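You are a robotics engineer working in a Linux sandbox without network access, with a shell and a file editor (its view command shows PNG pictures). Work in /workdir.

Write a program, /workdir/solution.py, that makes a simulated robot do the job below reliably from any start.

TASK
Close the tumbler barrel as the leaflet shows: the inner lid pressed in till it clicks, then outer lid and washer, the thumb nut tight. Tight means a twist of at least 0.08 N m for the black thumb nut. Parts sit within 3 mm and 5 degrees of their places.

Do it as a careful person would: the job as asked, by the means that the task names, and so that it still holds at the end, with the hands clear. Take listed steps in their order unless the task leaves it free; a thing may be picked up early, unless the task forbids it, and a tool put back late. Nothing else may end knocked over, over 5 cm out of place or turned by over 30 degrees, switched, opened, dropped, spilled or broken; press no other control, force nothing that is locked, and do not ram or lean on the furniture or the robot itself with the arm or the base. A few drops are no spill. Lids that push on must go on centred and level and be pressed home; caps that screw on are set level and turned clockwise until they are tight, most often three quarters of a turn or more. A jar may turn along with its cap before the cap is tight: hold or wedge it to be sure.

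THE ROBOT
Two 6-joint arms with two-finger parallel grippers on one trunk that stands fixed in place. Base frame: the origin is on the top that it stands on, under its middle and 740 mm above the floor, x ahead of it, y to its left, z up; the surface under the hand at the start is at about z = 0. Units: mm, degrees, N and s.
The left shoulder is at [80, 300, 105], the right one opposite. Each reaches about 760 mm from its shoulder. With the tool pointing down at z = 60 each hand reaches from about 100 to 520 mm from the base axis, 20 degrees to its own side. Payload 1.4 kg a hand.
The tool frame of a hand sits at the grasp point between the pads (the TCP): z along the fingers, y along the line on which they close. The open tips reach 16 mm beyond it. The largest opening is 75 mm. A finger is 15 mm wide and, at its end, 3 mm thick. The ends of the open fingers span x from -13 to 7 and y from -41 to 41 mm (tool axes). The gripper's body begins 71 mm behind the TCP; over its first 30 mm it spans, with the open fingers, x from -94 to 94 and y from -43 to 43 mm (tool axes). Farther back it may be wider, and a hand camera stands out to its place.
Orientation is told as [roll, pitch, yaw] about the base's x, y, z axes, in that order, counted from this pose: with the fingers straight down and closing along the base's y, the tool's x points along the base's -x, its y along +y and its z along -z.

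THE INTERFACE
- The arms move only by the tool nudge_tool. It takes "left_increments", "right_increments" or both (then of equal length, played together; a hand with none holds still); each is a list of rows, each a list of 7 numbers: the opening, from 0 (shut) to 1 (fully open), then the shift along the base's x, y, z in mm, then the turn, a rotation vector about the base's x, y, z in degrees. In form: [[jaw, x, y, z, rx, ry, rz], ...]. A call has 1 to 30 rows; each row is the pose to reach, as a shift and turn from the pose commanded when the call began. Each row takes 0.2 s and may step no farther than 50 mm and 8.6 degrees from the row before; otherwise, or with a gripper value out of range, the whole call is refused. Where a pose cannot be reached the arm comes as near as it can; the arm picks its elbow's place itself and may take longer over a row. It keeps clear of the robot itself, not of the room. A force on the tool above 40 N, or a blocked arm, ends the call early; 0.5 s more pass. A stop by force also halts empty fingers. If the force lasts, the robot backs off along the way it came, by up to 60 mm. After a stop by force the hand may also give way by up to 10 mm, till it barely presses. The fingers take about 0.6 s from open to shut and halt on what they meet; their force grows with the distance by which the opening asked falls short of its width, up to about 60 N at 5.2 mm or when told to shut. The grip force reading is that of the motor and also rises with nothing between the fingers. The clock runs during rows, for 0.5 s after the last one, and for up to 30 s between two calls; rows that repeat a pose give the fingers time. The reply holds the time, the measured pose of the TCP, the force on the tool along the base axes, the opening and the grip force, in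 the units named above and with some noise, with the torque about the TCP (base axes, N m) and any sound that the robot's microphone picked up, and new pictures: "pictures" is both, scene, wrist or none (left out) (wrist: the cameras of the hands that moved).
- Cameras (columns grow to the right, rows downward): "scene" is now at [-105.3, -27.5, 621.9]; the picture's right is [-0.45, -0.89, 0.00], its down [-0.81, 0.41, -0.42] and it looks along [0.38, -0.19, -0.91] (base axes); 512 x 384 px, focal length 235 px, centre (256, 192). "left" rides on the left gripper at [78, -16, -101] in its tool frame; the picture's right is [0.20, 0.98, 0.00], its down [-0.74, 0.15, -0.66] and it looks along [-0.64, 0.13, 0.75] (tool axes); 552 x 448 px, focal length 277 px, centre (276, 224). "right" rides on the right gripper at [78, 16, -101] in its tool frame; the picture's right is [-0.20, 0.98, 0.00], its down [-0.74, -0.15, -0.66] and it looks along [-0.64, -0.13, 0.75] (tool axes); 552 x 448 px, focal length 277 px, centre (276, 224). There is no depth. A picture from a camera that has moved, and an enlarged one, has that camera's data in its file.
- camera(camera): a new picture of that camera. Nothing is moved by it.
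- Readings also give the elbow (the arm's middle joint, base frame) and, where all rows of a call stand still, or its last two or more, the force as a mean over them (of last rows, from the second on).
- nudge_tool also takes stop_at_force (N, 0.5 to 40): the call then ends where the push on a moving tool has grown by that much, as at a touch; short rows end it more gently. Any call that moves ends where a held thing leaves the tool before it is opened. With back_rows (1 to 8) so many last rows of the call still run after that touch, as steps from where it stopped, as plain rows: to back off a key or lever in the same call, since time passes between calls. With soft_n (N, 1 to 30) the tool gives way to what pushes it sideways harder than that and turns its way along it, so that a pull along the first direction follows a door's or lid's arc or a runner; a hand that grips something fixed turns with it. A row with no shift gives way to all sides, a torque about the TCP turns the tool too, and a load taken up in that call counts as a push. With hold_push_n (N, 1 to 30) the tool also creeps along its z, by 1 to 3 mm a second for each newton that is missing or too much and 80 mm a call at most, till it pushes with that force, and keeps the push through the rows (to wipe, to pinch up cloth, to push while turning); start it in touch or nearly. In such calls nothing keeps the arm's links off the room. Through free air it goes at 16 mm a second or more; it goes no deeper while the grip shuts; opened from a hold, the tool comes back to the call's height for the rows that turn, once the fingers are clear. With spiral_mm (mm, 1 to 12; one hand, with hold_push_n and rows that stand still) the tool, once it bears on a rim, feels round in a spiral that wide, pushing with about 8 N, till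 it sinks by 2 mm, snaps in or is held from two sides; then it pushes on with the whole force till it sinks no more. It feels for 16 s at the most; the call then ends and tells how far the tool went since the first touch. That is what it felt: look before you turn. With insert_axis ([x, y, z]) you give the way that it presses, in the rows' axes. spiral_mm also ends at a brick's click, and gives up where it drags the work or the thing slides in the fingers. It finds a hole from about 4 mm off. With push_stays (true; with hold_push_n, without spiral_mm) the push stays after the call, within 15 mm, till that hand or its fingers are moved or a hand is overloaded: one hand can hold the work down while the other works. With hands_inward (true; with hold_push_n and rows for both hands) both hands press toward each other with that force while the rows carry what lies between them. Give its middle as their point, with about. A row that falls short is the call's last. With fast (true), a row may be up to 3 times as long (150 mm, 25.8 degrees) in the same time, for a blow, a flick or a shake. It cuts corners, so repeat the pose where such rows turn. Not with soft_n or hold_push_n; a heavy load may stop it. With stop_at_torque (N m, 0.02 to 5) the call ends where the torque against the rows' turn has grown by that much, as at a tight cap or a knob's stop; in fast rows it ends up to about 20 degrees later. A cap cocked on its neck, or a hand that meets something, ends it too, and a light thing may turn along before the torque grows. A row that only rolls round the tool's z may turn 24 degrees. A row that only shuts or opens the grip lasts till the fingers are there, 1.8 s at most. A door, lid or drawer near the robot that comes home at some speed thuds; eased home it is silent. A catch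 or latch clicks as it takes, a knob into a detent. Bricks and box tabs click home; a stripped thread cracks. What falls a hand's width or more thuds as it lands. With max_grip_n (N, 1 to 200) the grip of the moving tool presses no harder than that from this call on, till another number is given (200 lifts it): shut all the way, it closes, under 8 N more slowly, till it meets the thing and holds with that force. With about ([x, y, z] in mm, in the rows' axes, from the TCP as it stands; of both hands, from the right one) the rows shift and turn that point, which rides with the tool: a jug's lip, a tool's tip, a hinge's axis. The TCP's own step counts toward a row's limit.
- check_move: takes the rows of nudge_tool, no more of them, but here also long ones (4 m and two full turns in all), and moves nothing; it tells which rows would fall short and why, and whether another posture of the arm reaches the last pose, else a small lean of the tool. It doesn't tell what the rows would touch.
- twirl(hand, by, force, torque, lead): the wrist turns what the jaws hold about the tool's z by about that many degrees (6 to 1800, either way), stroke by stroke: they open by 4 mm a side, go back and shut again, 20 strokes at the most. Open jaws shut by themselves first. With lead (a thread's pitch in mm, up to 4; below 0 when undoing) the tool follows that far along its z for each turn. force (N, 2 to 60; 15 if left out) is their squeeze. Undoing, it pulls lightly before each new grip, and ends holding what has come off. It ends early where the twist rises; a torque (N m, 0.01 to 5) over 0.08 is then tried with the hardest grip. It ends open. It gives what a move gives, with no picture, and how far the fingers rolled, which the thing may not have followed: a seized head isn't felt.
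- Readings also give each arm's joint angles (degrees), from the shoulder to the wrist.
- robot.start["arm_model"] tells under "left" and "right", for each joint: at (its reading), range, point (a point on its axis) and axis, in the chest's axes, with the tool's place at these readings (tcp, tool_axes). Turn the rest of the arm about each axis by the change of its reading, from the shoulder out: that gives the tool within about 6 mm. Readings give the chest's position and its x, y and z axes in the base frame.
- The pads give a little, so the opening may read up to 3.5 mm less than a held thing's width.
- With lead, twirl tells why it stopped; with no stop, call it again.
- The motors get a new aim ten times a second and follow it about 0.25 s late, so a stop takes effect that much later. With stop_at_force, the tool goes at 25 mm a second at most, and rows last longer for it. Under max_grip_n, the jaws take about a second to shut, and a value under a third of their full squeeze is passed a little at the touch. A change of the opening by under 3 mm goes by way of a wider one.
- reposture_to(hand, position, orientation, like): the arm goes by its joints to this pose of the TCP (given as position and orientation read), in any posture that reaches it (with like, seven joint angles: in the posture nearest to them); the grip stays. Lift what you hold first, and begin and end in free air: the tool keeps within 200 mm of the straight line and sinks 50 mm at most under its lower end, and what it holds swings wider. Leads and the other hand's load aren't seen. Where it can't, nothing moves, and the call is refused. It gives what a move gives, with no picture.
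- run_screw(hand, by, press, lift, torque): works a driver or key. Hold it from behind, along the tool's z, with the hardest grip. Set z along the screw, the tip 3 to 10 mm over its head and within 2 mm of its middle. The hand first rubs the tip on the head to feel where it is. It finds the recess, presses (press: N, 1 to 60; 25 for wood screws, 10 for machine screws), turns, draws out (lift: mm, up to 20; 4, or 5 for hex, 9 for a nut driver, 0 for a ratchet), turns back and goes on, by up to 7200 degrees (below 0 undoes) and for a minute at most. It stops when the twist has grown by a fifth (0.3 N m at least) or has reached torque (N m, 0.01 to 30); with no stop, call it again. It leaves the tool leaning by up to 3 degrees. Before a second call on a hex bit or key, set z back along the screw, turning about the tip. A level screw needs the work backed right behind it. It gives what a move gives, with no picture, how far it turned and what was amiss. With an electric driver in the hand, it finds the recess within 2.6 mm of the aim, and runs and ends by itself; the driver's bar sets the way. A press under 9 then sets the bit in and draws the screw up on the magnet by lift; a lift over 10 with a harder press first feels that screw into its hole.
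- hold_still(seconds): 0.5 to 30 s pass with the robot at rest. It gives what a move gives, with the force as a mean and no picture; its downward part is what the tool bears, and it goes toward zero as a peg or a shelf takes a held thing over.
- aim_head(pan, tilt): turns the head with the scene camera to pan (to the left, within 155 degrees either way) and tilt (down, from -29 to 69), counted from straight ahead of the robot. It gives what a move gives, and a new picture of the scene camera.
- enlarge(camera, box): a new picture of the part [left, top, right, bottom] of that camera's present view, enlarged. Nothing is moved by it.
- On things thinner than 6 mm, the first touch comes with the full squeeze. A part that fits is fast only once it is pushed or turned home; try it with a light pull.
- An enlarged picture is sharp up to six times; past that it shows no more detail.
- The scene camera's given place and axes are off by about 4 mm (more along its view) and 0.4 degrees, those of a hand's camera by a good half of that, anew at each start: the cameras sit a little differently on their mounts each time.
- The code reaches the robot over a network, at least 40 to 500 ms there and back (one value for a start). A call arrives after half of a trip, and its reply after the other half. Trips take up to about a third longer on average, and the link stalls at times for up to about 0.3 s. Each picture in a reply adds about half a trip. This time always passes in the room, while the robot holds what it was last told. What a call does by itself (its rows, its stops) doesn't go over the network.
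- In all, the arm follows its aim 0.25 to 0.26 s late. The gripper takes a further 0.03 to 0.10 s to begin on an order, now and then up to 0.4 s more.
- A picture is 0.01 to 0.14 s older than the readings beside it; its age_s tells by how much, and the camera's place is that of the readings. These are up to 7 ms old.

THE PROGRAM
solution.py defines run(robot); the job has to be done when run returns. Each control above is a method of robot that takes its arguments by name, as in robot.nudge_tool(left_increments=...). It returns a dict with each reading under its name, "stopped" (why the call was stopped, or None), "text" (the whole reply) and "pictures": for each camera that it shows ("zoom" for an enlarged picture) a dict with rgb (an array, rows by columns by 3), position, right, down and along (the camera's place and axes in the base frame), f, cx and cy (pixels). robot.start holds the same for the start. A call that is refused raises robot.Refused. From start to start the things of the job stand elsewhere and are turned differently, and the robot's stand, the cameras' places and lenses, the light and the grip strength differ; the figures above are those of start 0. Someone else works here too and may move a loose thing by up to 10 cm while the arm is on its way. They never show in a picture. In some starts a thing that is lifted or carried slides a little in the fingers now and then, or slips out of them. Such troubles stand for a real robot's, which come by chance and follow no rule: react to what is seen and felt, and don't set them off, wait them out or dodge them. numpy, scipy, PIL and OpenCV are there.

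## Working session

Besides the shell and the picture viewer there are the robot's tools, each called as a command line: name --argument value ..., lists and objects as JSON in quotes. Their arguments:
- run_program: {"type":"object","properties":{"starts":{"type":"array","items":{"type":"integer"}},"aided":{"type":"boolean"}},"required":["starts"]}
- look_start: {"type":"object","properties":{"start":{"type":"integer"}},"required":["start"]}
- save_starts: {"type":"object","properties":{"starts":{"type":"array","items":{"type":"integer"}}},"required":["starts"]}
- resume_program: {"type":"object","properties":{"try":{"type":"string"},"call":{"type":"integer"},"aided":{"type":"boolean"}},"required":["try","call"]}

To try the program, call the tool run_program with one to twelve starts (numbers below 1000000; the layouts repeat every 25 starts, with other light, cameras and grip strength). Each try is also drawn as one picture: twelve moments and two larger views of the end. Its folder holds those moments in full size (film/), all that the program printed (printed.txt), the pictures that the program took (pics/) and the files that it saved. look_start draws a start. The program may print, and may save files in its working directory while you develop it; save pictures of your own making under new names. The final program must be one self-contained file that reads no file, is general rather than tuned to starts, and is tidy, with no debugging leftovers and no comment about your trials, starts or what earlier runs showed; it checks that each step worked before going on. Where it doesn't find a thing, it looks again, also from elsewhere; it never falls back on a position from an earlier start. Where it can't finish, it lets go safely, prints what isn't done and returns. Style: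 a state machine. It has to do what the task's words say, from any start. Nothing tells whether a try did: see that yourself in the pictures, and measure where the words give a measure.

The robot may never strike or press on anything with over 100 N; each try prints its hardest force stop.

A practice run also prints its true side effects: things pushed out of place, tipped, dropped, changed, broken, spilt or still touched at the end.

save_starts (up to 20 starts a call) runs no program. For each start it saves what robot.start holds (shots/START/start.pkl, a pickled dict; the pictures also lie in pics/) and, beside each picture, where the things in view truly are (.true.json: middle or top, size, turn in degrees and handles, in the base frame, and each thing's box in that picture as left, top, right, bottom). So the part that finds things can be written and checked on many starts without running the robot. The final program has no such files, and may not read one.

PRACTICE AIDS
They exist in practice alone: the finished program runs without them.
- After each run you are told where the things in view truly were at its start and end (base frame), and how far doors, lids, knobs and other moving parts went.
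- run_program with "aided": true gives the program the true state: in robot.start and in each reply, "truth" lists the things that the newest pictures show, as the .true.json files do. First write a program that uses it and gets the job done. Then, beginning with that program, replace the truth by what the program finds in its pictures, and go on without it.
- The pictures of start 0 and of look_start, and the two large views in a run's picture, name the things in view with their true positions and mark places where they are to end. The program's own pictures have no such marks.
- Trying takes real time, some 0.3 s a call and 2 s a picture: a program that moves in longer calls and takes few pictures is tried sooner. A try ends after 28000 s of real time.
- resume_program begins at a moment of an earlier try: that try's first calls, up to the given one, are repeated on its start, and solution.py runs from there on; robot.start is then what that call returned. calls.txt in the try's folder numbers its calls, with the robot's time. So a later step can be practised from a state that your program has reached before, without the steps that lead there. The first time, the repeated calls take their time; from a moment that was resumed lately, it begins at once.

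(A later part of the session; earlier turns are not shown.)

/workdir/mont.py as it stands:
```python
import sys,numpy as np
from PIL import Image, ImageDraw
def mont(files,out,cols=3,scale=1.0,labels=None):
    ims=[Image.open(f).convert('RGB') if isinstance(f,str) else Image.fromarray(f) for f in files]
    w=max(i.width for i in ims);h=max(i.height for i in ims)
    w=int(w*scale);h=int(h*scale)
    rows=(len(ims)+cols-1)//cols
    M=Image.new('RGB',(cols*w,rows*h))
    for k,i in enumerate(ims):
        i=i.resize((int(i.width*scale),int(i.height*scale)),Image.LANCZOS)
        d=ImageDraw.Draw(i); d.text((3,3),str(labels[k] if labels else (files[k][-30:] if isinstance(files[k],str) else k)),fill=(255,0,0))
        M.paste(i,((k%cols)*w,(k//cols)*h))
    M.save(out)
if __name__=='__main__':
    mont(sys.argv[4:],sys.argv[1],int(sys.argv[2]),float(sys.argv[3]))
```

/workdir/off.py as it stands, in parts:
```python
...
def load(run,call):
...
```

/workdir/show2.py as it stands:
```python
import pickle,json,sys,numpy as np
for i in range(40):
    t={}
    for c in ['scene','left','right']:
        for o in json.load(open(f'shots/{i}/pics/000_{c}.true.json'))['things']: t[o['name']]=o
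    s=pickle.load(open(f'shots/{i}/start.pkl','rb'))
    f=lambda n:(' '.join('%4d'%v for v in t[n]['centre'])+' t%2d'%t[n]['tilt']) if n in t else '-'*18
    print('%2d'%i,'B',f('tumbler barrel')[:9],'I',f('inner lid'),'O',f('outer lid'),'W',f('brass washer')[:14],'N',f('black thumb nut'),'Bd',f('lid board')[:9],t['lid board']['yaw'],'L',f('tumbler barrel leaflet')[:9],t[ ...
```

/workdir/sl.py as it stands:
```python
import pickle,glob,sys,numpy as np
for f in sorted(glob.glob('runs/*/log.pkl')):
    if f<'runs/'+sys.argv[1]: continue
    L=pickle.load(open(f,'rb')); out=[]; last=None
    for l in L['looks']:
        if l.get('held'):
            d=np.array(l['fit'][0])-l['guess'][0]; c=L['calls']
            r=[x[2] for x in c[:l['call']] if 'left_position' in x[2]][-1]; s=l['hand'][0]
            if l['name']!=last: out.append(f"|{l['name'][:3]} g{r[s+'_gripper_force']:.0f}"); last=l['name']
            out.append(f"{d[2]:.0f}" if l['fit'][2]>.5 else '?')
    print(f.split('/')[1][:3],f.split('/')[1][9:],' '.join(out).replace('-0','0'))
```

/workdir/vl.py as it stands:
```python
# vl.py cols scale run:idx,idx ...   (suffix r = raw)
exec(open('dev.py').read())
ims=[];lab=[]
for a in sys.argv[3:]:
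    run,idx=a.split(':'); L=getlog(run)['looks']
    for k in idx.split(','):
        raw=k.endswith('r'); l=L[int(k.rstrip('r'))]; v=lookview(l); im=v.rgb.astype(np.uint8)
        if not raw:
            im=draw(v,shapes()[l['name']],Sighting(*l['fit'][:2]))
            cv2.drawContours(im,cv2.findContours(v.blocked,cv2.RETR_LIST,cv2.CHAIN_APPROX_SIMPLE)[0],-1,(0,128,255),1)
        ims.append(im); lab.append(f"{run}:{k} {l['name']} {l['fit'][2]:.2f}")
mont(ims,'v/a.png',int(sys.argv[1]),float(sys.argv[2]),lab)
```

```bash
cd /workdir; cat devtools.py; echo ------; cat exp.py; echo ------; cat st.py; echo ------; cat off.py; echo -----; cat lay.py; echo -----; cat mkres.py; echo ----; cat vg.py
```

```text
import pickle,time,traceback,io,base64,zlib
LOGF=open('log.txt','w'); CALLS=[]; LOOKS=[]; ROB=[None]; SNAPS=[]; JOB=[None]; RESUME=None; HOOKS={}
np.set_printoptions(precision=2,suppress=True,linewidth=200)
def P(*a): print(f'[{len(CALLS)}]',*a,file=LOGF); LOGF.flush()
GN={id(v):k for k,v in list(globals().items()) if isinstance(v,Shape) or (isinstance(v,type) and v.__module__==View.__module__)}
class Spy:
    def __init__(s,robot): s._r=robot; s.start=robot.start; s.Refused=robot.Refused; s.truth={}; ROB[0]=s
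    def __getattr__(s,n):
        if n.startswith('_'): raise AttributeError(n)
        f=getattr(s._r,n)
        def g(**k):
            try: r=f(**k)
            except s.Refused as e:
                CALLS.append((n,k,{'refused':str(e)})); P('REFUSED',e); raise
            CALLS.append((n,k,{a:b for a,b in r.items() if a!='pictures'}))
            for o in r.get('truth') or []: s.truth[o['name']]=o
            if r.get('stopped'): P('STOP',r['stopped'][:200])
            if r.get('heard'): P('HEARD',r['heard'])
            if 'spiral_mm' in k: P('SPIRAL',r['text'][-400:].replace('\n',' | '))
            return r
        return g
_locate=locate
def locate(view,shape,guess,*a,**k):
    p=_locate(view,shape,guess,*a,**k)
    if view.size[0]<600 and a[0]>0:
        h=JOB[0] and JOB[0].hand
        LOOKS.append(dict(call=len(CALLS),name=GN[id(shape)],jpg=cv2.imencode('.png',view.rgb.astype(np.uint8))[1],pos=view.pos,axes=view.axes,f=view.f,centre=view.centre,blocked=np.packbits(view.blocked),guess=(guess.foot,guess.axis),args=a,fit=(p.foot,p.axis,p.support,p.seen),hand=h and (h.side,h.joints,*h.pose()),held=bool(h and h.load and h.load[0] is shape)))
        w=p.moved(*h.pose()).foot if view.pos[2]<0 else p.foot
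        P(' look',len(LOOKS)-1,GN[id(shape)],'foot',p.foot,'off',p.foot-guess.foot,f'tilt {angle(p.axis,guess.axis):.1f} sup {p.support:.2f} seen {p.seen:.2f} at',w)
    return p
def dump():
    pickle.dump(dict(calls=CALLS,looks=LOOKS,snaps=SNAPS),open('log.pkl','wb'))
def T(name):
    o=ROB[0].truth.get(name); return o and (o['centre'],o['yaw'],o['tilt'],o['foot_top_z'])
def S(h,t=''):
    a,p=h.pose(); P(t,'tcp',p,f'roll {h.joints[5]:.0f}','F',np.array(h.reading.get(h.side+'_mean force',h.read('ft_force'))),'M',h.read('ft_torque'),'w',h.read('grip_width'))
class Pk(pickle.Pickler):
    def persistent_id(s,o):
        if o is ROB[0]: return 'robot'
        if isinstance(o,dict) and 'pictures' in o: return 'reading'
        if isinstance(o,np.ndarray) and o.size>100000: return ('zeros',o.shape,str(o.dtype))
        return GN.get(id(o))
class Un(pickle.Unpickler):
    def persistent_load(s,k): return ROB[0] if k=='robot' else ROB[0].start if k=='reading' else np.zeros(k[1],k[2]) if isinstance(k,tuple) else globals()[k]
def snap(job):
    b=io.BytesIO(); Pk(b).dump(job); return base64.b64encode(zlib.compress(b.getvalue())).decode()
DEPTH=[0]
def logged(name):
    f=getattr(Job,name)
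    def g(self):
        if not DEPTH[0]:
            SNAPS.append((len(CALLS),name,snap(self)))
            P('==',name,self.todo and self.part.name,self.hand.side,f"t={self.hand.reading['t']:.0f}")
        DEPTH[0]+=1
        try:
            if name in HOOKS: HOOKS[name](self)
            r=f(self)
        except Trouble as e:
            P('TROUBLE',e); raise
        except Exception: P(traceback.format_exc()[-900:]); raise
        finally: DEPTH[0]-=1
        if name=='survey': P({s.name:p.foot.round(0).tolist() for s,p in self.room.parts.items()},self.room.board)
        if name=='choose': P('tilt',self.tilt,'aside',self.aside and self.aside.foot,'err',self.hand.errors)
        return r
    g.__name__=name; setattr(Job,name,g)
for n in 'survey sweep search_barrel choose pick set_aside carry insert press let_go inspect screw finish recover give_up'.split(): logged(n)
_lower=Arm.lower
def lower(s,*a,**k):
    r=_lower(s,*a,**k); S(s,f'lowered, left {r:.1f}'); return r
Arm.lower=lower
_sink=Arm.sink
def sink(s,*a,**k):
    r=_sink(s,*a,**k); S(s,f'sunk, left {r:.1f}'); return r
Arm.sink=sink
_wheel=Hand.wheel
def wheel(s,held,tg,a,b,*c,**k):
    r=_wheel(s,held,tg,a,b,*c,**k); S(s,f'wheel {a:.0f}>{b:.0f} at {yaw_of(held,tg,s.pose()[0]):.0f}')
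    if k and s.robot.truth: P(T('black thumb nut'),T('tumbler barrel')[:2],T('inner lid')[1],T('outer lid')[1])
    return r
Hand.wheel=wheel
_sits=Job.sits
def sits(s,p):
    r=_sits(s,p); P('SITS',s.part.name,r,p.foot-s.seat().foot,f'tilt {angle(p.axis,s.seat().axis):.1f} sup {p.support:.2f}'); return r
Job.sits=sits
def run(robot):
    robot=Spy(robot)
    try:
        if RESUME:
            job=JOB[0]=Un(io.BytesIO(zlib.decompress(base64.b64decode(RESUME[1])))).load()
            r=robot.hold_still(seconds=0.5)
            for h in job.hands: h.reading=r
            job.run(getattr(job,RESUME[0]))
        else:
            job=JOB[0]=Job(robot); job.run(job.survey)
    except Exception: P(traceback.format_exc()[-1200:]); print('EXC')
    dump()
------
def probe(job):
    if job.part is not NUT or not 100<T('tumbler barrel')[0][0]<140: return
    hand,hold,up=job.hand,nominal_hold(NUT),UP
    nut=hand.find(NUT,job.seat(),4); nut=Sighting(nut.foot); yaw=yaw_of(hold,nut,hand.pose()[0])
    line=stance(hold,nut,yaw); hand.move(*line,0.6); hand.grip(NUT,40); hand.push(-up*10,line)
    for st in [1]*10+[5]*6+[-5]*4+[-1.5]*24:
        _wheel(hand,hold,nut,yaw,yaw+st,8.0,10); yaw+=st
        r=hand.robot.hold_still(seconds=0.5); hand.reading=r
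        P('PROBE',f"{yaw:.0f} {yaw_of(hold,nut,hand.pose()[0]):.1f}",hand.read('ft_torque')[2],hand.read('grip_width'),'n',T('black thumb nut')[1],'i',T('inner lid')[1],'b',T('tumbler barrel')[1])
    hand.ease(); hand.set_opening(NUT.grip.width+12)
HOOKS['let_go']=probe
------
import sys,glob,re
for f in sorted(glob.glob(f'runs/{sys.argv[1]}_*/log.txt')):
    out=[];cur=None
    for l in open(f):
        m=re.search(r'== (\w+) (.*) (left|right) t=(\d+)',l)
        if m:
            cur=m[1]; t=m[4]
            if cur in('insert',): out.append(m[2][:3].upper()+m[3][0]+':')
            elif cur in('set_aside','sweep','search_barrel','give_up','finish'): out.append('<'+cur+'>')
        elif 'TROUBLE' in l: out.append('!'+l.split('TROUBLE')[1].strip()[:48]+'!')
        elif 'HEARD' in l: out.append(l.split()[-1])
        elif 'sunk' in l and cur=='insert': out.append(l.split()[3])
        elif 'STOP' in l: out.append('T' if 'torque' in l else 'STOP('+l[20:90].strip()+')')
        elif 'Traceback' in l or 'REFUSED' in l: out.append('EXC')
        last=l if l.strip() else last
    print(f.split('/')[1][4:],' '.join(out),'t='+t,last.split()[0])
------
# offline loading of job snapshots
import pickle,glob,sys,os,io,zlib,base64
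import numpy as np
src=''.join(open(f).read() for f in sorted(glob.glob('/workdir/src/[a-z]_*.py')))
exec(compile(src,'lib','exec'),globals())
np.set_printoptions(precision=2,suppress=True,linewidth=200)
class FakeRobot:
    Refused=Exception
def load(run,call):
    L=pickle.load(open(f'/workdir/runs/{run}/log.pkl','rb'))
    S=[s for s in L['snaps'] if s[0]==call][0]
    reading=[c[2] for c in L['calls'][:call] if 'left_position' in c[2]][-1]
    class Un(pickle.Unpickler):
        def persistent_load(s,k): return FakeRobot if k=='robot' else reading if k=='reading' else np.zeros(k[1],k[2]) if isinstance(k,tuple) else globals()[k]
        def find_class(s,m,n): return globals()[n] if n in globals() and m not in ('numpy','builtins') and not m.startswith('numpy') else super().find_class(m,n)
    job=Un(io.BytesIO(zlib.decompress(base64.b64decode(S[2])))).load()
    for h in job.hands: h.reading=reading
    return job,L
def truth(L,call,name):
    o=None
    for c in L['calls'][:call]:
        for t in c[2].get('truth') or []:
            if t['name']==name: o=t
    return o
-----
# offline layouts
from off import *
import json,time
NAMES={'tumbler barrel':BARREL,'inner lid':INNER,'outer lid':OUTER,'black thumb nut':NUT,'brass washer':WASHER}
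def things(i):
    T={}
    for k in (i,i+25):
        for cam in ('left','right','scene'):
            f=f'/workdir/shots/{k}/pics/000_{cam}.true.json'
            if os.path.exists(f): T.update({o['name']:o for o in json.load(open(f))['things']})
    for d in glob.glob('/workdir/runs/*/log.pkl'):
        if int(d.split('start')[1].split('/')[0])%25==i and len([n for n in NAMES if n in T])<5:
            for c in pickle.load(open(d,'rb'))['calls'][:12]:
                for t in c[2].get('truth') or []: T.setdefault(t['name'],t)
    return T
try: TT=pickle.load(open('/workdir/lay.pkl','rb'))
except Exception: TT=[things(i) for i in range(25)]; pickle.dump(TT,open('/workdir/lay.pkl','wb'))
def reading(q):
    r={}
    for s in q:
        a,p,_=forward(s,q[s]); r[s+'_position']=p; r[s+'_orientation']=Rotation.from_matrix(a@DOWN).as_euler('xyz',degrees=True); r[s+'_grip_width']=75.
    return r
START=pickle.load(open('/workdir/shots/0/start.pkl','rb'))
def make(i):
    T=TT[i]; r=FakeRobot(); r.start=START; job=Job(r); room=job.room
    b,l=T['lid board'],T['tumbler barrel leaflet']
    room.board=np.array([*b['centre'][:2],b['yaw']%180.]); room.leaflet=np.array([*l['centre'][:2],l['yaw']*1.])
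    for n,sh in NAMES.items():
        if n in T: c=np.array(T[n]['centre'],float); c[2]=RIB_TOP if sh is WASHER else room.ground(c)
        elif sh is WASHER: c=min(room.hints(WASHER),key=lambda p:norm(p-laid_out(np.array([[-50.,-55,17]]),np.array([[*b['centre'][:2],b['yaw']]]))[0,0]))
        else: continue
        room.put(sh,Sighting(c))
    for h in job.hands: h.reading=reading(PARKED); h.margin=18.; h.ready=True; h.park=lambda:None
    return job
if __name__=='__main__':
    for i in range(25):
        job=make(i); out=f'{i}'; t=time.time()
        while job.todo:
            if job.part in job.room.parts:
                try: job.choose(); out+=f" | {job.part.name[:3]} {job.hand.side[0]} {job.tilt or ''} {'' if job.aside is None else job.aside.foot}"
                except Trouble as e: out+=f' | {e}'
            job.next_part()
        print(out,round(time.time()-t,1))
-----
# mkres.py run call [extra.py]: solution.py resumes with the job's state at that call
import pickle,sys,subprocess
S=[s for s in pickle.load(open(f'runs/{sys.argv[1]}/log.pkl','rb'))['snaps'] if s[0]==int(sys.argv[2])][-1]
open('res.py','w').write(f'RESUME=({S[1]!r},{S[2]!r})\n'); print(S[:2],len(S[2]))
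subprocess.run(['./mk.sh','devtools.py','res.py']+sys.argv[3:])
----
# like vl.py with gamma boost
exec(open('dev.py').read())
ims=[];lab=[]
for a in sys.argv[3:]:
    run,idx=a.split(':'); L=getlog(run)['looks']
    for k in idx.split(','):
        l=L[int(k.rstrip('rn'))]; v=lookview(l); im=(255*(v.rgb/255)**0.45).astype(np.uint8); sh=shapes()[l['name']]; p=Sighting(*l['fit'][:2]); s=l['fit'][2]
        if k.endswith('n'): p=locate(v,sh,Sighting(*l['guess']),*l['args']); s=p.support
        if not k.endswith('r'): im=draw(v,sh,p,img=np.ascontiguousarray(im))
        ims.append(im); lab.append(f"{run}:{k} {l['name']} {s:.2f}")
mont(ims,'v/a.png',int(sys.argv[1]),float(sys.argv[2]),lab)
```

```bash
cd /workdir; python3 - <<'E'
import pickle,glob
s=pickle.load(open('shots/17/start.pkl','rb'))
import pprint
pprint.pprint(s['arm_model'],width=200)
E
python3 show2.py; ls runs | tail -15
```

```text
{'left': {'at': [0.47, 4.79, 0.0, 93.8, 82.12, 89.73, 0.54],
          'axis': [[0.0, 0.0, -1.0], [0.0082, 1.0, 0.0], [0.0, 0.0, 0.0], [0.0082, 1.0, 0.0], [0.0082, 1.0, 0.0], [0.9999, -0.0082, -0.0124], [0.0124, 0.0046, 0.9999]],
          'point': [[60.0, 300.0, -40.9], [80.0, 299.8, 0.0], [80.0, 299.8, 0.0], [102.0, 299.6, 263.1], [353.3, 297.6, 285.8], [391.8, 297.3, 211.4], [351.9, 297.5, 176.6]],
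          'range': [[-148.0, 173.0], [-88.0, 118.0], [0.0, 0.0], [2.0, 175.0], [-88.0, 88.0], [2.0, 178.0], [-118.0, 118.0]],
          'slides': [False, False, False, False, False, False, False],
          'tcp': [306.3, 296.8, 46.1],
          'tool_axes': [[-0.9999, -0.0012, 0.0124], [-0.0013, 1.0, -0.0046], [-0.0124, -0.0046, -0.9999]]},
 'right': {'at': [0.38, 26.6, 0.0, 73.16, 81.97, 89.61, 0.24],
           'axis': [[0.0, 0.0, 1.0], [-0.0067, 1.0, 0.0], [0.0, 0.0, 0.0], [-0.0067, 1.0, 0.0], [-0.0067, 1.0, 0.0], [-0.9995, -0.0067, 0.0301], [-0.0301, 0.0067, -0.9995]],
           'point': [[60.0, -300.0, -40.9], [80.0, -299.8, 0.0], [80.0, -299.8, 0.0], [198.2, -299.1, 236.1], [449.8, -297.4, 253.7], [487.1, -297.1, 178.6], [446.5, -297.2, 144.5]],
           'range': [[-148.0, 173.0], [-88.0, 118.0], [0.0, 0.0], [2.0, 175.0], [-88.0, 88.0], [2.0, 178.0], [-118.0, 118.0]],
           'slides': [False, False, False, False, False, False, False],
           'tcp': [398.6, -296.4, 14.9],
           'tool_axes': [[-0.9995, -0.0025, 0.0301], [-0.0023, 1.0, 0.0068], [-0.0301, 0.0067, -0.9995]]}}
 0 B  117  -50 I  265 -209   31 t 0 O  349 -360   19 t 0 W -------------- N   30 -148    7 t 0 Bd  309 -268 -39.0 L  418    5 -55.0 f 234.8 276.8
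 1 B  220  138 I  205    1   31 t 0 O  232 -212   17 t10 W  114  -48   18 N   63  130    7 t 0 Bd  173  -93 -85.0 L  440   52 -95.0 f 201.0 276.8
 2 B  117  -57 I  306 -167   31 t 0 O  406 -384   16 t 8 W -------------- N  288 -466    7 t 0 Bd  321 -279 -43.0 L  372    7 -43.0 f 242.4 276.8
 3 B  126  -47 I  284 -166   31 t 0 O  297 -297   19 t 0 W  227 -254   18 N  432 -414    7 t 0 Bd  300 -266 -57.0 L  386   11 -51.0 f 260.3 276.8
 4 B  175  212 I  242  -51   31 t 0 O  234 -195   19 t 0 W  117  -52   18 N  281   93    7 t 0 Bd  179  -93 -81.0 L  436   63 -89.0 f 221.1 276.8
 5 B  111  -68 I  224 -148   28 t10 O  411 -350   16 t 8 W -------------- N  335 -160    7 t 0 Bd  286 -289 -37.0 L  394    9 -47.0 f 221.5 276.8
 6 B  132  -68 I  320 -273   31 t 0 O  358 -413   18 t11 W  235 -296   18 N  434 -340   16 t 0 Bd  309 -303 -53.0 L  395   17 -41.0 f 263.2 276.8
 7 B   94  -95 I  318 -208   31 t 0 O  403 -283   19 t 0 W  238 -314   18 N  232 -163    7 t 0 Bd  311 -304 -40.0 L  368   21 -45.0 f 262.4 276.8
 8 B   82  -66 I  298 -161   31 t 0 O  413 -309   19 t 0 W -------------- N  368 -385   16 t 0 Bd  329 -296 -38.0 L  403   14 -38.0 f 193.0 276.8
 9 B  183  -90 I  320 -169   31 t 0 O  326 -329   19 t 0 W -------------- N  304 -431   16 t 0 Bd  306 -295 -46.0 L  370    7 -48.0 f 210.1 276.8
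10 B  107  -76 I  308 -236   31 t 0 O  463 -418   15 t 7 W -------------- N ------------------ Bd  309 -369 -49.0 L  368  -50 -42.0 f 210.8 276.8
11 B  124 -107 I  257 -188   31 t 0 O  405 -278   19 t 0 W -------------- N  335 -387   16 t 0 Bd  311 -310 -30.0 L  400   14 -42.0 f 205.8 276.8
12 B  184 -131 I  276 -242   31 t 0 O  403 -383   17 t 9 W  220 -322   18 N  319 -134    7 t 0 Bd  294 -315 -42.0 L  374    8 -47.0 f 258.6 276.8
13 B    9 -151 I  231 -132   31 t 0 O  337 -244   19 t 0 W -------------- N   63   54    7 t 0 Bd  264 -224 -33.0 L  338   63 -50.0 f 197.1 276.8
14 B   89  -88 I  304 -214   31 t 0 O  404 -337   19 t 0 W  226 -313   18 N  321 -400   16 t 0 Bd  300 -305 -41.0 L  379  -25 -46.0 f 261.3 276.8
15 B   90 -127 I  253 -178   31 t 0 O  346 -302   19 t 0 W -------------- N  389 -455    7 t 0 Bd  303 -270 -53.0 L  372  -14 -46.0 f 211.1 276.8
16 B  214  184 I   71  116   22 t 0 O  209 -234   15 t 8 W  132  -49   18 N  278   59    7 t 0 Bd  188  -97 -88.0 L  419   59 -87.0 f 213.8 276.8
17 B  179  223 I  271   17   30 t15 O  153 -125   19 t 0 W  109  -20   18 N  289  -56    7 t 0 Bd  164  -70 -90.0 L  443   93 -83.0 f 233.8 276.8
18 B  196  -90 I  265 -232   31 t 0 O  436 -370   15 t 7 W -------------- N   24 -127    7 t 0 Bd  299 -311 -52.0 L  382   19 -47.0 f 200.7 276.8
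19 B  280  -95 I  487 -119   31 t 0 O  599 -127   19 t 0 W  448 -210   18 N  217 -192    7 t 0 Bd  490 -149 8.0 L  339  135 12.0 f 240.2 276.8
20 B  194  238 I  216   29   31 t 0 O  185 -139   19 t 0 W  122  -33   18 N   71   89    7 t 0 Bd  181  -79 -85.0 L  444   85 -91.0 f 247.5 276.8
21 B  245 -227 I  358 -128   31 t 0 O  568 -103   19 t 0 W  414 -198   18 N  480 -289    7 t 0 Bd  469 -147 -5.0 L  319   96 2.0 f 250.2 276.8
22 B  179 -205 I  316 -158   22 t 0 O  601 -117   19 t 0 W  428 -204   18 N  555 -272   11 t39 Bd  484 -155 -7.0 L  313  115 -2.0 f 230.1 276.8
23 B  198  161 I  204   14   31 t 0 O  201 -186   19 t 0 W -------------- N  124   37    9 t23 Bd  165  -87 -89.0 L  402   94 -94.0 f 200.6 276.8
24 B  117  -67 I  244 -226   31 t 0 O  413 -388   19 t 0 W -------------- N ------------------ Bd  323 -310 -62.0 L  396    3 -43.0 f 205.5 276.8
25 B  117  -50 I  265 -209   31 t 0 O  349 -360   19 t 0 W  236 -280   18 N   30 -148    7 t 0 Bd  309 -268 -39.0 L  418    5 -55.0 f 256.9 276.8
26 B  220  138 I  205    1   31 t 0 O  232 -212   17 t10 W  114  -48   18 N   63  130    7 t 0 Bd  173  -93 -85.0 L  440   52 -95.0 f 255.4 276.8
27 B  117  -57 I  306 -167   31 t 0 O  406 -384   16 t 8 W  247 -285   18 N  288 -466    7 t 0 Bd  321 -279 -43.0 L  372    7 -43.0 f 259.7 276.8
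28 B  126  -47 I  284 -166   31 t 0 O  297 -297   19 t 0 W -------------- N  432 -414    7 t 0 Bd  300 -266 -57.0 L  386   11 -51.0 f 241.9 276.8
29 B  175  212 I  242  -51   31 t 0 O  234 -195   19 t 0 W -------------- N  281   93    7 t 0 Bd  179  -93 -81.0 L  436   63 -89.0 f 208.9 276.8
30 B  111  -68 I  224 -148   28 t10 O  411 -350   16 t 8 W  213 -302   18 N  335 -160    7 t 0 Bd  286 -289 -37.0 L  394    9 -47.0 f 242.9 276.8
31 B  132  -68 I  320 -273   31 t 0 O  358 -413   18 t11 W -------------- N  434 -340   16 t 0 Bd  309 -303 -53.0 L  395   17 -41.0 f 232.1 276.8
32 B   94  -95 I  318 -208   31 t 0 O  403 -283   19 t 0 W -------------- N  232 -163    7 t 0 Bd  311 -304 -40.0 L  368   21 -45.0 f 239.5 276.8
33 B   82  -66 I  298 -161   31 t 0 O  413 -309   19 t 0 W -------------- N  368 -385   16 t 0 Bd  329 -296 -38.0 L  403   14 -38.0 f 222.9 276.8
34 B  183  -90 I  320 -169   31 t 0 O  326 -329   19 t 0 W -------------- N  304 -431   16 t 0 Bd  306 -295 -46.0 L  370    7 -48.0 f 217.0 276.8
35 B  107  -76 I  308 -236   31 t 0 O  463 -418   15 t 7 W -------------- N ------------------ Bd  309 -369 -49.0 L  368  -50 -42.0 f 205.9 276.8
36 B  124 -107 I  257 -188   31 t 0 O  405 -278   19 t 0 W -------------- N  335 -387   16 t 0 Bd  311 -310 -30.0 L  400   14 -42.0 f 206.4 276.8
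37 B  184 -131 I  276 -242   31 t 0 O  403 -383   17 t 9 W -------------- N  319 -134    7 t 0 Bd  294 -315 -42.0 L  374    8 -47.0 f 258.0 276.8
38 B    9 -151 I  231 -132   31 t 0 O  337 -244   19 t 0 W -------------- N   63   54    7 t 0 Bd  264 -224 -33.0 L  338   63 -50.0 f 198.9 276.8
39 B   89  -88 I  304 -214   31 t 0 O  404 -337   19 t 0 W -------------- N  321 -400   16 t 0 Bd  300 -305 -41.0 L  379  -25 -46.0 f 245.1 276.8
014_start21
014_start3
014_start9
015_start40
015_start41
015_start42
015_start44
015_start45
015_start47
015_start48
015_start51
015_start54
015_start55
015_start56
015_start60
```

```bash
cd /workdir; ls runs/015_start42 runs/015_start45; python3 st.py 015; python3 sl.py 015; cat sv2.py; cat dev.py
```

```text
runs/015_start42:
calls.txt
film
film.png
log.txt
pics
printed.txt
solution.py

runs/015_start45:
calls.txt
film
film.png
log.pkl
log.txt
pics
printed.txt
solution.py
start40 INNr: 1.0 snap !the outer lid is not where it was! STOP(row 4 (right hand): the held thing left the tool; the commanded pose) !the right arm was stopped: stopped in row 4 (rig! <search_barrel> OUTr: 6.0 WASr: 3.0 THUr: 4.8 T T <finish> t=622 [375]
start41 INNl: -1.1 snap !the right hand's camera does not find the parts! !the right hand's camera does not find the parts! !the right hand's camera does not find the parts! !the outer lid is not where it was! !the outer lid is not where it was! <sweep> !the barrel is not where it was! !the barrel is not where it was! !the barrel is not where it was! <give_up> EXC <give_up> EXC <give_up> EXC t=558 KeyError:
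start42 <set_aside> INNl: -0.9 snap !the outer lid cannot be brought to the barrel! !the outer lid cannot be brought to the barrel! t=132 [98]
start44 INNr: 1.1 snap <set_aside> OUTr: 7.3 WASr: 17.9 18.4 6.4 THUr: 15.6 16.1 16.1 15.6 16.0 !the thumb nut does not go in! THUr: 15.1 15.9 5.3 T T <finish> t=748 [515]
start45 INNl: -0.5 snap OUTl: 21.6 !the outer lid does not sit where it belongs! <search_barrel> !the barrel is not where it was! <sweep> !the right arm fell short! <sweep> <search_barrel> <sweep> !the outer lid is nowhere to be seen! <sweep> !the outer lid is nowhere to be seen! <sweep> !the outer lid is nowhere to be seen! <sweep> !the outer lid is nowhere to be seen! <sweep> !the outer lid is nowhere to be seen! <give_up> <finish> t=1114 [752]
start47 INNr: 1.0 snap <set_aside> !the outer lid is not in the hand as it should be! STOP(row 9 (right hand): the held thing left the tool; the commanded pose) !the right arm was stopped on its way: stopped in! <search_barrel> !the outer lid is not where it was! <sweep> !the left hand's camera does not find the parts! <sweep> !the left hand's camera does not find the parts! <sweep> !the left hand's camera does not find the parts! !the outer lid is not where it was! <sweep> !the left hand's camera does not find the parts! <give_up> <finish> t=456 [350]
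start48 INNl: -1.5 snap !there is no place to set the outer lid down! !there is no place to set the outer lid down! !there is no place to set the outer lid down! !there is no place to set the outer lid down! !there is no place to set the outer lid down! !there is no place to set the outer lid down! !there is no place to set the outer lid down! !there is no place to set the outer lid down! <give_up> <finish> t=106 [94]
start51 INNl: -0.7 snap !there is no place to set the outer lid down! !there is no place to set the outer lid down! !there is no place to set the outer lid down! !there is no place to set the outer lid down! !there is no place to set the outer lid down! !there is no place to set the outer lid down! !there is no place to set the outer lid down! !there is no place to set the outer lid down! <give_up> <finish> t=96 [97]
start54 INNl: -1.3 snap <set_aside> STOP(n row 9 (left hand): the held thing left the tool; the commanded pose) !the left arm was stopped on its way: stopped in ! <search_barrel> !the outer lid is not where it was! !the outer lid is not where it was! !the outer lid is not where it was! !the outer lid is not where it was! <sweep> !the outer lid is nowhere to be seen! <sweep> !the outer lid is nowhere to be seen! <sweep> !the outer lid is nowhere to be seen! <give_up> <finish> t=628 [459]
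start55 INNr: 1.5 snap OUTr: 6.4 WASr: 1.4 THUr: 5.5 T T <finish> t=676 [417]
start56 INNr: 0.2 snap OUTr: -0.3 WASr: 18.8 3.6 THUr: 5.1 T T <finish> t=756 [441]
start60 INNr: 0.6 snap OUTr: -0.1 WASr: 4.2 THUr: 5.5 T T <finish> t=739 [430]
015 40 |INN g34 0 0 0 0 |OUT g37 -1 0 0 0 |WAS g22 0 0 0 0 |NUT g34 -1 0 0 -1
015 41 |INN g33 1 0 0 0 |OUT g32 -2 0 0 0
015 44 |INN g33 0 0 0 0 |OUT g33 0 0 0 0 0 0 |WAS g21 -2 0 0 -1 0 -1 |NUT g36 0 0 0 -1 0 0 0 0 0 0 0 0 0
015 45 |INN g34 1 0 0 0 |OUT g35 1 6 6 1 0
015 47 |INN g33 -1 0 0 0 |OUT g35 0 ? ?
015 48 |INN g37 0 0 0 0
015 51 |INN g32 1 0 0 0
015 54 |INN g37 0 0 0 0 |OUT g36 -1 4 0
015 55 |INN g35 0 0 0 0 |OUT g38 0 0 0 0 |WAS g22 2 0 0 1 |NUT g38 0 0 0 -1
015 56 |INN g37 -1 0 0 0 |OUT g35 0 0 0 0 |WAS g22 0 0 0 0 1 |NUT g35 -1 0 0 -1
015 60 |INN g38 0 0 0 0 |OUT g35 0 0 0 0 |WAS g21 1 -1 0 6 |NUT g36 -1 0 0 -1
from sv import *
NAMES={'tumbler barrel':BARREL,'inner lid':INNER,'outer lid':OUTER,'black thumb nut':NUT,'brass washer':WASHER}
class R: pass
def old():
    for d in sorted(glob.glob('runs/009_start*')):
        i=int(d.split('start')[1]); S=pickle.load(open(f'{d}/survey.pkl','rb')); v=stitch(S['base'],S['tiles'])
        r=R(); r.start=pickle.load(open(f'shots/{i}/start.pkl','rb')); T={}
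        for k in (i,i+25):
            if k<40: T.update({o['name']:o for o in json.load(open(f'shots/{k}/pics/000_scene.true.json'))['things']})
        T.update({o['name']:o for o in S['truth']})
        job=Job(r); room=job.room; room.leaflet=S['leaflet']; room.block_fixtures(v)
        for a,q in zip(job.hands,S['joints']):
            a.opening=4; p,rad=a.balls(q); v.block(balls=np.column_stack([p,rad]))
        room.board=find_board(v)
        yield d[5:],v,job,T
import itertools
if __name__=='__main__':
  for run,v,job,T in itertools.chain(surveys(),old()):
    if len(sys.argv)>1 and not any(a in run for a in sys.argv[1:]): continue
    room=job.room; out=run; t0=time.time()
    for n,sh in NAMES.items():
        C=[c for c in candidates(v,sh,room.hints(sh)) if room.could_lie(sh,c)]; p=room.rested(sh,C[0],v.pos)
        e=(p.at(sh.bulk[-1][1]/2)-T[n]['centre']).round() if n in T else np.zeros(1)
        if sh is WASHER: out+=f" | {n[-6:]} {norm(e):.0f} {p.support:.2f}/{p.seen:.1f}"+(f' t{angle(p.axis,UP):.0f}' if sh is WASHER else '')+"".join(f" ({c.support:.2f}/{c.seen:.1f})" for c in C[1:2] if c.support>.55 and c.seen>.5)
        if p.support>.5: v.block(np.concatenate([circle(p,r+2,z) for r,top in sh.bulk for z in (0,top)]))
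    print(out,round(time.time()-t0,1),flush=True)
import pickle,glob,json,sys,os,time
for f in sorted(glob.glob('/workdir/src/[a-z]_*.py')): exec(compile(open(f).read(),f,'exec'))
from mont import mont
def draw(view,shape,pose,col=(0,255,0),img=None):
    im=view.rgb.astype(np.uint8).copy() if img is None else img
    _,px,n,k,w,e=edge_points(view,shape,pose,0.7)
    for p in px:
        cv2.circle(im,(int(p[0]*16),int(p[1]*16)),14,col,-1,cv2.LINE_AA,4)
    return im
def loadpic(f):
    p=json.load(open(f.replace('.png','.json'))); p['rgb']=cv2.imread(f)[:,:,::-1].copy(); return p
np.set_printoptions(precision=2,suppress=True,linewidth=170)
def shapes(): return {**{s.name:s for s in reversed(list(globals().values())) if isinstance(s,Shape)},**{k:s for k,s in globals().items() if isinstance(s,Shape)}}
def lookview(l):
    rgb=cv2.imdecode(l['jpg'],1); v=View(dict(rgb=rgb,position=l['pos'],right=l['axes'][0],down=l['axes'][1],along=l['axes'][2],f=l['f'],cx=l['centre'][0]+.5,cy=l['centre'][1]+.5))
    v.blocked=np.unpackbits(l['blocked'])[:v.blocked.size].reshape(v.blocked.shape); return v
def getlog(run): return pickle.load(open(f'/workdir/runs/{run}/log.pkl','rb'))
```

View /workdir/shots/17/pics/000_scene.png

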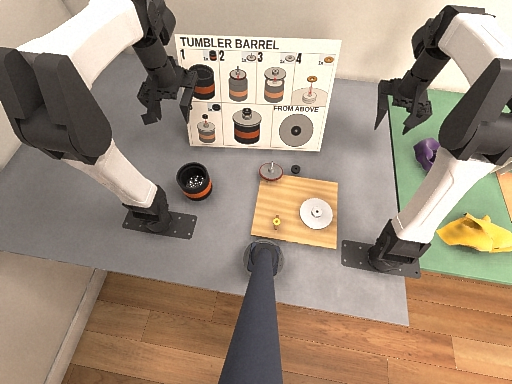

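```bash
cd /workdir; cat sl.py; for r in 40 47 54; do echo "--- $r"; grep -n -B14 -A6 "left the tool" runs/015_start$r/log.txt | cut -c1-170 | head -24; done
```

```text
import pickle,glob,sys,numpy as np
for f in sorted(glob.glob('runs/*/log.pkl')):
    if f<'runs/'+sys.argv[1]: continue
    L=pickle.load(open(f,'rb')); out=[]; last=None
    for l in L['looks']:
        if l.get('held'):
            d=np.array(l['fit'][0])-l['guess'][0]; c=L['calls']
            r=[x[2] for x in c[:l['call']] if 'left_position' in x[2]][-1]; s=l['hand'][0]
            if l['name']!=last: out.append(f"|{l['name'][:3]} g{r[s+'_gripper_force']:.0f}"); last=l['name']
            out.append(f"{d[2]:.0f}" if l['fit'][2]>.5 else '?')
    print(f.split('/')[1][:3],f.split('/')[1][9:],' '.join(out).replace('-0','0'))
--- 40
31-[64] == choose outer lid right t=91
32-[64] tilt 0 aside None err [ 0.13 -0.54  0.52 -1.62  0.21 -0.97 -1.17  0.76 -4.92  0.16]
33-[64] == pick outer lid right t=91
34-[67]  look 13 OUTER foot [-2.2  -2.74 67.34] off [0. 0. 0.] tilt 0.0 sup 0.00 seen 1.00 at [ 339.83 -302.24    8.98]
35-[67] TROUBLE the outer lid is not where it was
36-[67] == recover outer lid right t=98
37-[67] == survey outer lid right t=98
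38-[74] {'thumb nut': [386.0, -458.0, 0.0], 'washer': [225.0, -265.0, 17.0], 'barrel': [91.0, -133.0, 1.0], 'outer lid': [289.0, -276.0, 9.0]} [ 298.4  -272.5   125.95]
39-[74] == choose outer lid right t=103
40-[74] tilt 0 aside None err [ 0.13 -0.54  0.52 -1.62  0.21 -0.97 -1.17  0.76 -4.92  0.16]
41-[74] == pick outer lid right t=103
42-[77]  look 14 OUTER foot [-5.57 -2.77 65.75] off [-4.01 -2.98  0.44] tilt 0.4 sup 0.77 seen 0.94 at [ 293.54 -278.07    8.55]
43-[79]  look 15 OUTER foot [ 0.93 -1.66 40.14] off [-0.04 -0.53  0.21] tilt 0.2 sup 0.81 seen 0.91 at [ 291.88 -277.85    8.48]
44-[90] lowered, left -0.2 tcp [ 291.04 -277.81   33.47] roll 0 F [ 0.2 -0.6  0. ] M [0.01 0.01 0.02] w 48.2
45:[92] STOP stopped in row 4 (right hand): the held thing left the tool; the commanded pose is now the measured one
46:[92] TROUBLE the right arm was stopped: stopped in row 4 (right hand): the held thing left the tool; the commanded pose is now the measured one
47-[92] == recover outer lid right t=134
48-[93] == search_barrel outer lid right t=135
49-[96]  look 16 WITH_OUTER foot [  1.84   5.41 152.01] off [-2.5  -1.   10.34] tilt 1.9 sup 0.39 seen 1.00 at [  89.81 -128.83   -8.84]
50-[97]  look 17 WITH_INNER foot [  2.29   4.8  142.41] off [ 1.04 -1.22 -9.57] tilt 2.3 sup 0.87 seen 1.00 at [  90.64 -130.25    0.64]
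51-[98]  look 18 OUTER foot [-0.64 -0.2  75.24] off [6.13 0.69 6.12] tilt 10.0 sup 0.29 seen 0.89 at [  93.24 -135.07   67.84]
52-[99]  look 19 OUTER foot [ 0.21 17.76 40.03] off [10.63 21.36  2.58] tilt 19.2 sup 0.23 seen 0.88 at [  79.99 -152.14  100.95]
--- 47
40-[81]  look 18 OUTER foot [ 7.11  0.11 25.21] off [-0.25 -0.17  0.2 ] tilt 1.1 sup 0.85 seen 0.89 at [ 594.71 -117.54   44.09]
41-[81] == carry outer lid right t=112
42-[81] == set_aside outer lid right t=112
43-[83]  look 19 OUTER foot [15.16  0.47 16.02] off [ 8.05  0.37 -9.19] tilt 3.7 sup 0.22 seen 0.88 at [ 108.68 -101.97   37.19]
44-[84]  look 20 OUTER foot [15.58 -0.89 15.13] off [  8.47  -1.   -10.08] tilt 5.0 sup 0.26 seen 0.88 at [ 109.84 -103.04   37.78]
45-[84] TROUBLE the outer lid is not in the hand as it should be
46-[84] == recover outer lid right t=117
47-[84] == survey outer lid right t=117
48-[91]  look 21 NUT foot [ 521.17 -548.67    3.84] off [ 1.79  3.19 -1.02] tilt 15.5 sup 0.53 seen 0.56 at [ 521.17 -548.67    3.84]
49-[92]  look 22 NUT foot [126.35 319.69   6.36] off [ 0.2  -0.28  1.45] tilt 3.5 sup 0.42 seen 0.66 at [126.35 319.69   6.36]
50-[93]  look 23 NUT foot [ 130.76 -318.65    5.34] off [ 1.94 -1.12  1.22] tilt 19.6 sup 0.48 seen 0.51 at [ 130.76 -318.65    5.34]
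51-[94]  look 24 WASHER foot [ 411.71 -198.46   28.9 ] off [-5.84  1.61  8.24] tilt 10.8 sup 0.68 seen 1.00 at [ 411.71 -198.46   28.9 ]
52-[94] {'thumb nut': [548.0, -264.0, 8.0], 'washer': [422.0, -202.0, 17.0], 'barrel': [175.0, -204.0, 0.0]} [ 475.6 -154.1   -6.3]
53-[94] == carry outer lid right t=123
54:[95] STOP stopped in row 9 (right hand): the held thing left the tool; the commanded pose is now the measured one
55:[95] TROUBLE the right arm was stopped on its way: stopped in row 9 (right hand): the held thing left the tool; the commanded pose is now the measured one
56-[95] == recover outer lid right t=137
57-[96] == search_barrel outer lid right t=138
58-[99]  look 25 WITH_OUTER foot [-14.79  16.5  150.73] off [-2.11 -1.8   9.85] tilt 2.6 sup 0.45 seen 0.97 at [ 175.39 -200.68   -9.61]
59-[100]  look 26 WITH_INNER foot [-13.48  17.42 140.62] off [  1.36   0.15 -10.33] tilt 2.5 sup 0.79 seen 0.97 at [ 175.07 -202.49    0.46]
60-[101]  look 27 OUTER foot [-22.46  17.12 101.82] off [-7.11 -0.57 34.95] tilt 16.4 sup 0.44 seen 0.97 at [ 172.01 -195.06   39.47]
61-[102]  look 28 OUTER foot [-1.27 43.53 27.67] off [14.86 26.05 -7.22] tilt 38.9 sup 0.25 seen 0.59 at [ 155.92 -226.6   112.9 ]
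--- 54
41-[84] lowered, left 0.1 tcp [ 232.89 -186.95   32.  ] roll -0 F [ 0.4 -0.9 -0.4] M [ 0.01  0.04 -0.02] w 47.9
42-[88]  look 18 OUTER foot [-0.19 -0.07 24.16] off [ 0.44  0.17 -0.9 ] tilt 0.1 sup 0.70 seen 0.84 at [ 233.88 -187.47   42.38]
43-[88] == carry outer lid right t=128
44-[88] == set_aside outer lid right t=128
45-[90]  look 19 OUTER foot [-0.38 -0.18 28.46] off [-0.19 -0.11  4.3 ] tilt 0.7 sup 0.73 seen 0.85 at [112.48  87.43  33.57]
46-[97] lowered, left 8.4 tcp [109.5   85.85  28.83] roll -14 F [0.5 3.8 2.2] M [-0.16 -0.06  0.01] w 26.2
47-[101] == choose outer lid right t=145
48-[103] tilt 0 aside None err [-0.34  0.34  0.04  0.48  2.67  0.13 -1.24  0.52 12.3  -3.18]
49-[103] == pick outer lid left t=96
50-[106]  look 20 OUTER foot [-6.04 -3.54 67.4 ] off [-4.88 -1.81 -0.53] tilt 1.0 sup 0.80 seen 0.97 at [108.93  80.39   0.53]
51-[108]  look 21 OUTER foot [ 0.45 -1.78 41.47] off [-0.68  0.16  1.12] tilt 0.9 sup 0.84 seen 0.91 at [109.07  79.87  -0.21]
52-[116] lowered, left -1.2 tcp [108.71  80.26  24.37] roll 0 F [-0.8 -1.3 -0.3] M [0.   0.   0.02] w 48.4
53-[120]  look 22 OUTER foot [-0.5  -0.06 24.07] off [-0.61 -0.34  0.28] tilt 0.8 sup 0.78 seen 0.84 at [109.41  78.38  35.34]
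54-[120] == carry outer lid left t=171
55:[121] STOP stopped in row 9 (left hand): the held thing left the tool; the commanded pose is now the measured one
56:[121] TROUBLE the left arm was stopped on its way: stopped in row 9 (left hand): the held thing left the tool; the commanded pose is now the measured one
57-[121] == recover outer lid left t=181
58-[122] == search_barrel outer lid left t=182
59-[125]  look 23 WITH_OUTER foot [  0.1   -3.54 152.82] off [-3.88 -0.2  10.42] tilt 1.0 sup 0.42 seen 1.00 at [175.68 218.29 -10.2 ]
60-[126]  look 24 WITH_INNER foot [  1.79  -2.97 142.73] off [ 2.04  1.18 -8.91] tilt 0.8 sup 0.94 seen 1.00 at [176.3  220.07  -0.13]
61-[127]  look 25 OUTER foot [ -5.12   5.01 109.29] off [-6.07 -0.83 41.23] tilt 14.7 sup 0.37 seen 0.92 at [175.11 212.45  34.08]
62-[128]  look 26 OUTER foot [ 12.45 -18.1   25.19] off [ 11.72 -28.02 -11.13] tilt 17.4 sup 0.23 seen 0.79 at [161.06 247.47 114.65]
```

```bash
cd /workdir; python3 sl.py 010 2>&1 | head -40; cat runs/015_start47/printed.txt | tail -5; sed -n 30,40p runs/015_start47/log.txt | cut -c1-170
```

```text
010 14 
010 3 
011 14 
011 3 
012 3 
013 11 |INN g34 0 0 0 |OUT g36 0 -1 1 |WAS g21 -3 -1 6 |NUT g37 -1 0 0 4 0 0 0 1 0
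013 20 |INN g35 1 0 0 |OUT g34 1 0 0
013 21 |INN g36 0 0 0 |OUT g35 0 1 0 0 0 |WAS g23 0 -5 -1 |NUT g36 -2 0 0 0 0
013 3 |INN g36 0 0 0 0 ? ?
013 9 |INN g36 -1 0 0 |OUT g35 0 0 0
014 11 |INN g34 -1 0 0 0 |OUT g33 0 0 0 0 |WAS g22 4 -1 0 2 |NUT g37 -2 0 0 -1
014 13 |INN g32 0 0 0 0 0 |OUT g32 0 0 0 0 |WAS g21 2 0 0 -1 |NUT g32 -2 0 0 -1
014 20 |INN g36 1 0 0 0 |OUT g37 0 0 0 0
014 21 |INN g36 2 0 0 0 0 -1 |OUT g34 1 0 -1 0 0 0 |WAS g22 2 0 1 6 |NUT g36 0 0 0 -1
014 3 |INN g36 0 0 0 0 |OUT g39 0 0 0 0 |WAS g24 0 0 0 0 |NUT g38 0 0 0 -1
014 9 |INN g35 -1 6 0 0 |OUT g36 -1 0 0 0 |WAS g22 1 0 -1 6 |NUT g36 -1 0 0 0 0 -1
015 40 |INN g34 0 0 0 0 |OUT g37 -1 0 0 0 |WAS g22 0 0 0 0 |NUT g34 -1 0 0 -1
015 41 |INN g33 1 0 0 0 |OUT g32 -2 0 0 0
015 44 |INN g33 0 0 0 0 |OUT g33 0 0 0 0 0 0 |WAS g21 -2 0 0 -1 0 -1 |NUT g36 0 0 0 -1 0 0 0 0 0 0 0 0 0
015 45 |INN g34 1 0 0 0 |OUT g35 1 6 6 1 0
015 47 |INN g33 -1 0 0 0 |OUT g35 0 ? ?
015 48 |INN g37 0 0 0 0
015 51 |INN g32 1 0 0 0
015 54 |INN g37 0 0 0 0 |OUT g36 -1 4 0
015 55 |INN g35 0 0 0 0 |OUT g38 0 0 0 0 |WAS g22 2 0 0 1 |NUT g38 0 0 0 -1
015 56 |INN g37 -1 0 0 0 |OUT g35 0 0 0 0 |WAS g22 0 0 0 0 1 |NUT g35 -1 0 0 -1
015 60 |INN g38 0 0 0 0 |OUT g35 0 0 0 0 |WAS g21 1 -1 0 6 |NUT g36 -1 0 0 -1
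Trouble: the left hand's camera does not find the parts
Trouble: the left hand's camera does not find the parts
Trouble: the outer lid is not where it was
Trouble: the left hand's camera does not find the parts
Not done: the outer lid put on, the washer put on, the thumb nut tightened
[62] == inspect inner lid right t=91
[63]  look 14 WITH_INNER foot [ -0.18   0.41 139.07] off [-0.31  0.58 -0.17] tilt 0.2 sup 0.81 seen 0.96 at [ 174.63 -203.27    0.24]
[64]  look 15 INNER foot [ 0.03  0.45 70.6 ] off [-0.02  0.1  -0.54] tilt 0.3 sup 0.81 seen 0.98 at [ 174.51 -203.48   68.71]
[64] SITS inner lid True [-0.08  0.01  0.48] tilt 0.3 sup 0.81
[64] == choose outer lid right t=91
[64] tilt 28 aside [110. -90.   0.] err [ 0.69 -0.19  0.95  2.41 -1.97 -1.   -1.24 -5.69 -0.42  0.39]
[64] == pick outer lid right t=91
[67]  look 16 OUTER foot [22.51 -2.82 63.79] off [-2.45 -1.54  0.81] tilt 0.5 sup 0.79 seen 1.00 at [ 596.58 -117.75   10.22]
[70]  look 17 OUTER foot [14.59  0.72 37.67] off [-0.76  1.1   0.5 ] tilt 0.2 sup 0.79 seen 0.97 at [ 596.11 -115.7     9.98]
[78] lowered, left -0.0 tcp [ 590.47 -117.89   35.25] roll 0 F [-5.2 -0.9  0.9] M [-0.05  0.   -0.03] w 47.9
[81]  look 18 OUTER foot [ 7.11  0.11 25.21] off [-0.25 -0.17  0.2 ] tilt 1.1 sup 0.85 seen 0.89 at [ 594.71 -117.54   44.09]
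```

```bash
cd /workdir; python3 vg.py 3 0.8 015_start47:18,19r,20r 015_start54:18,19 015_start45:15r
```

```text
(no output)
```

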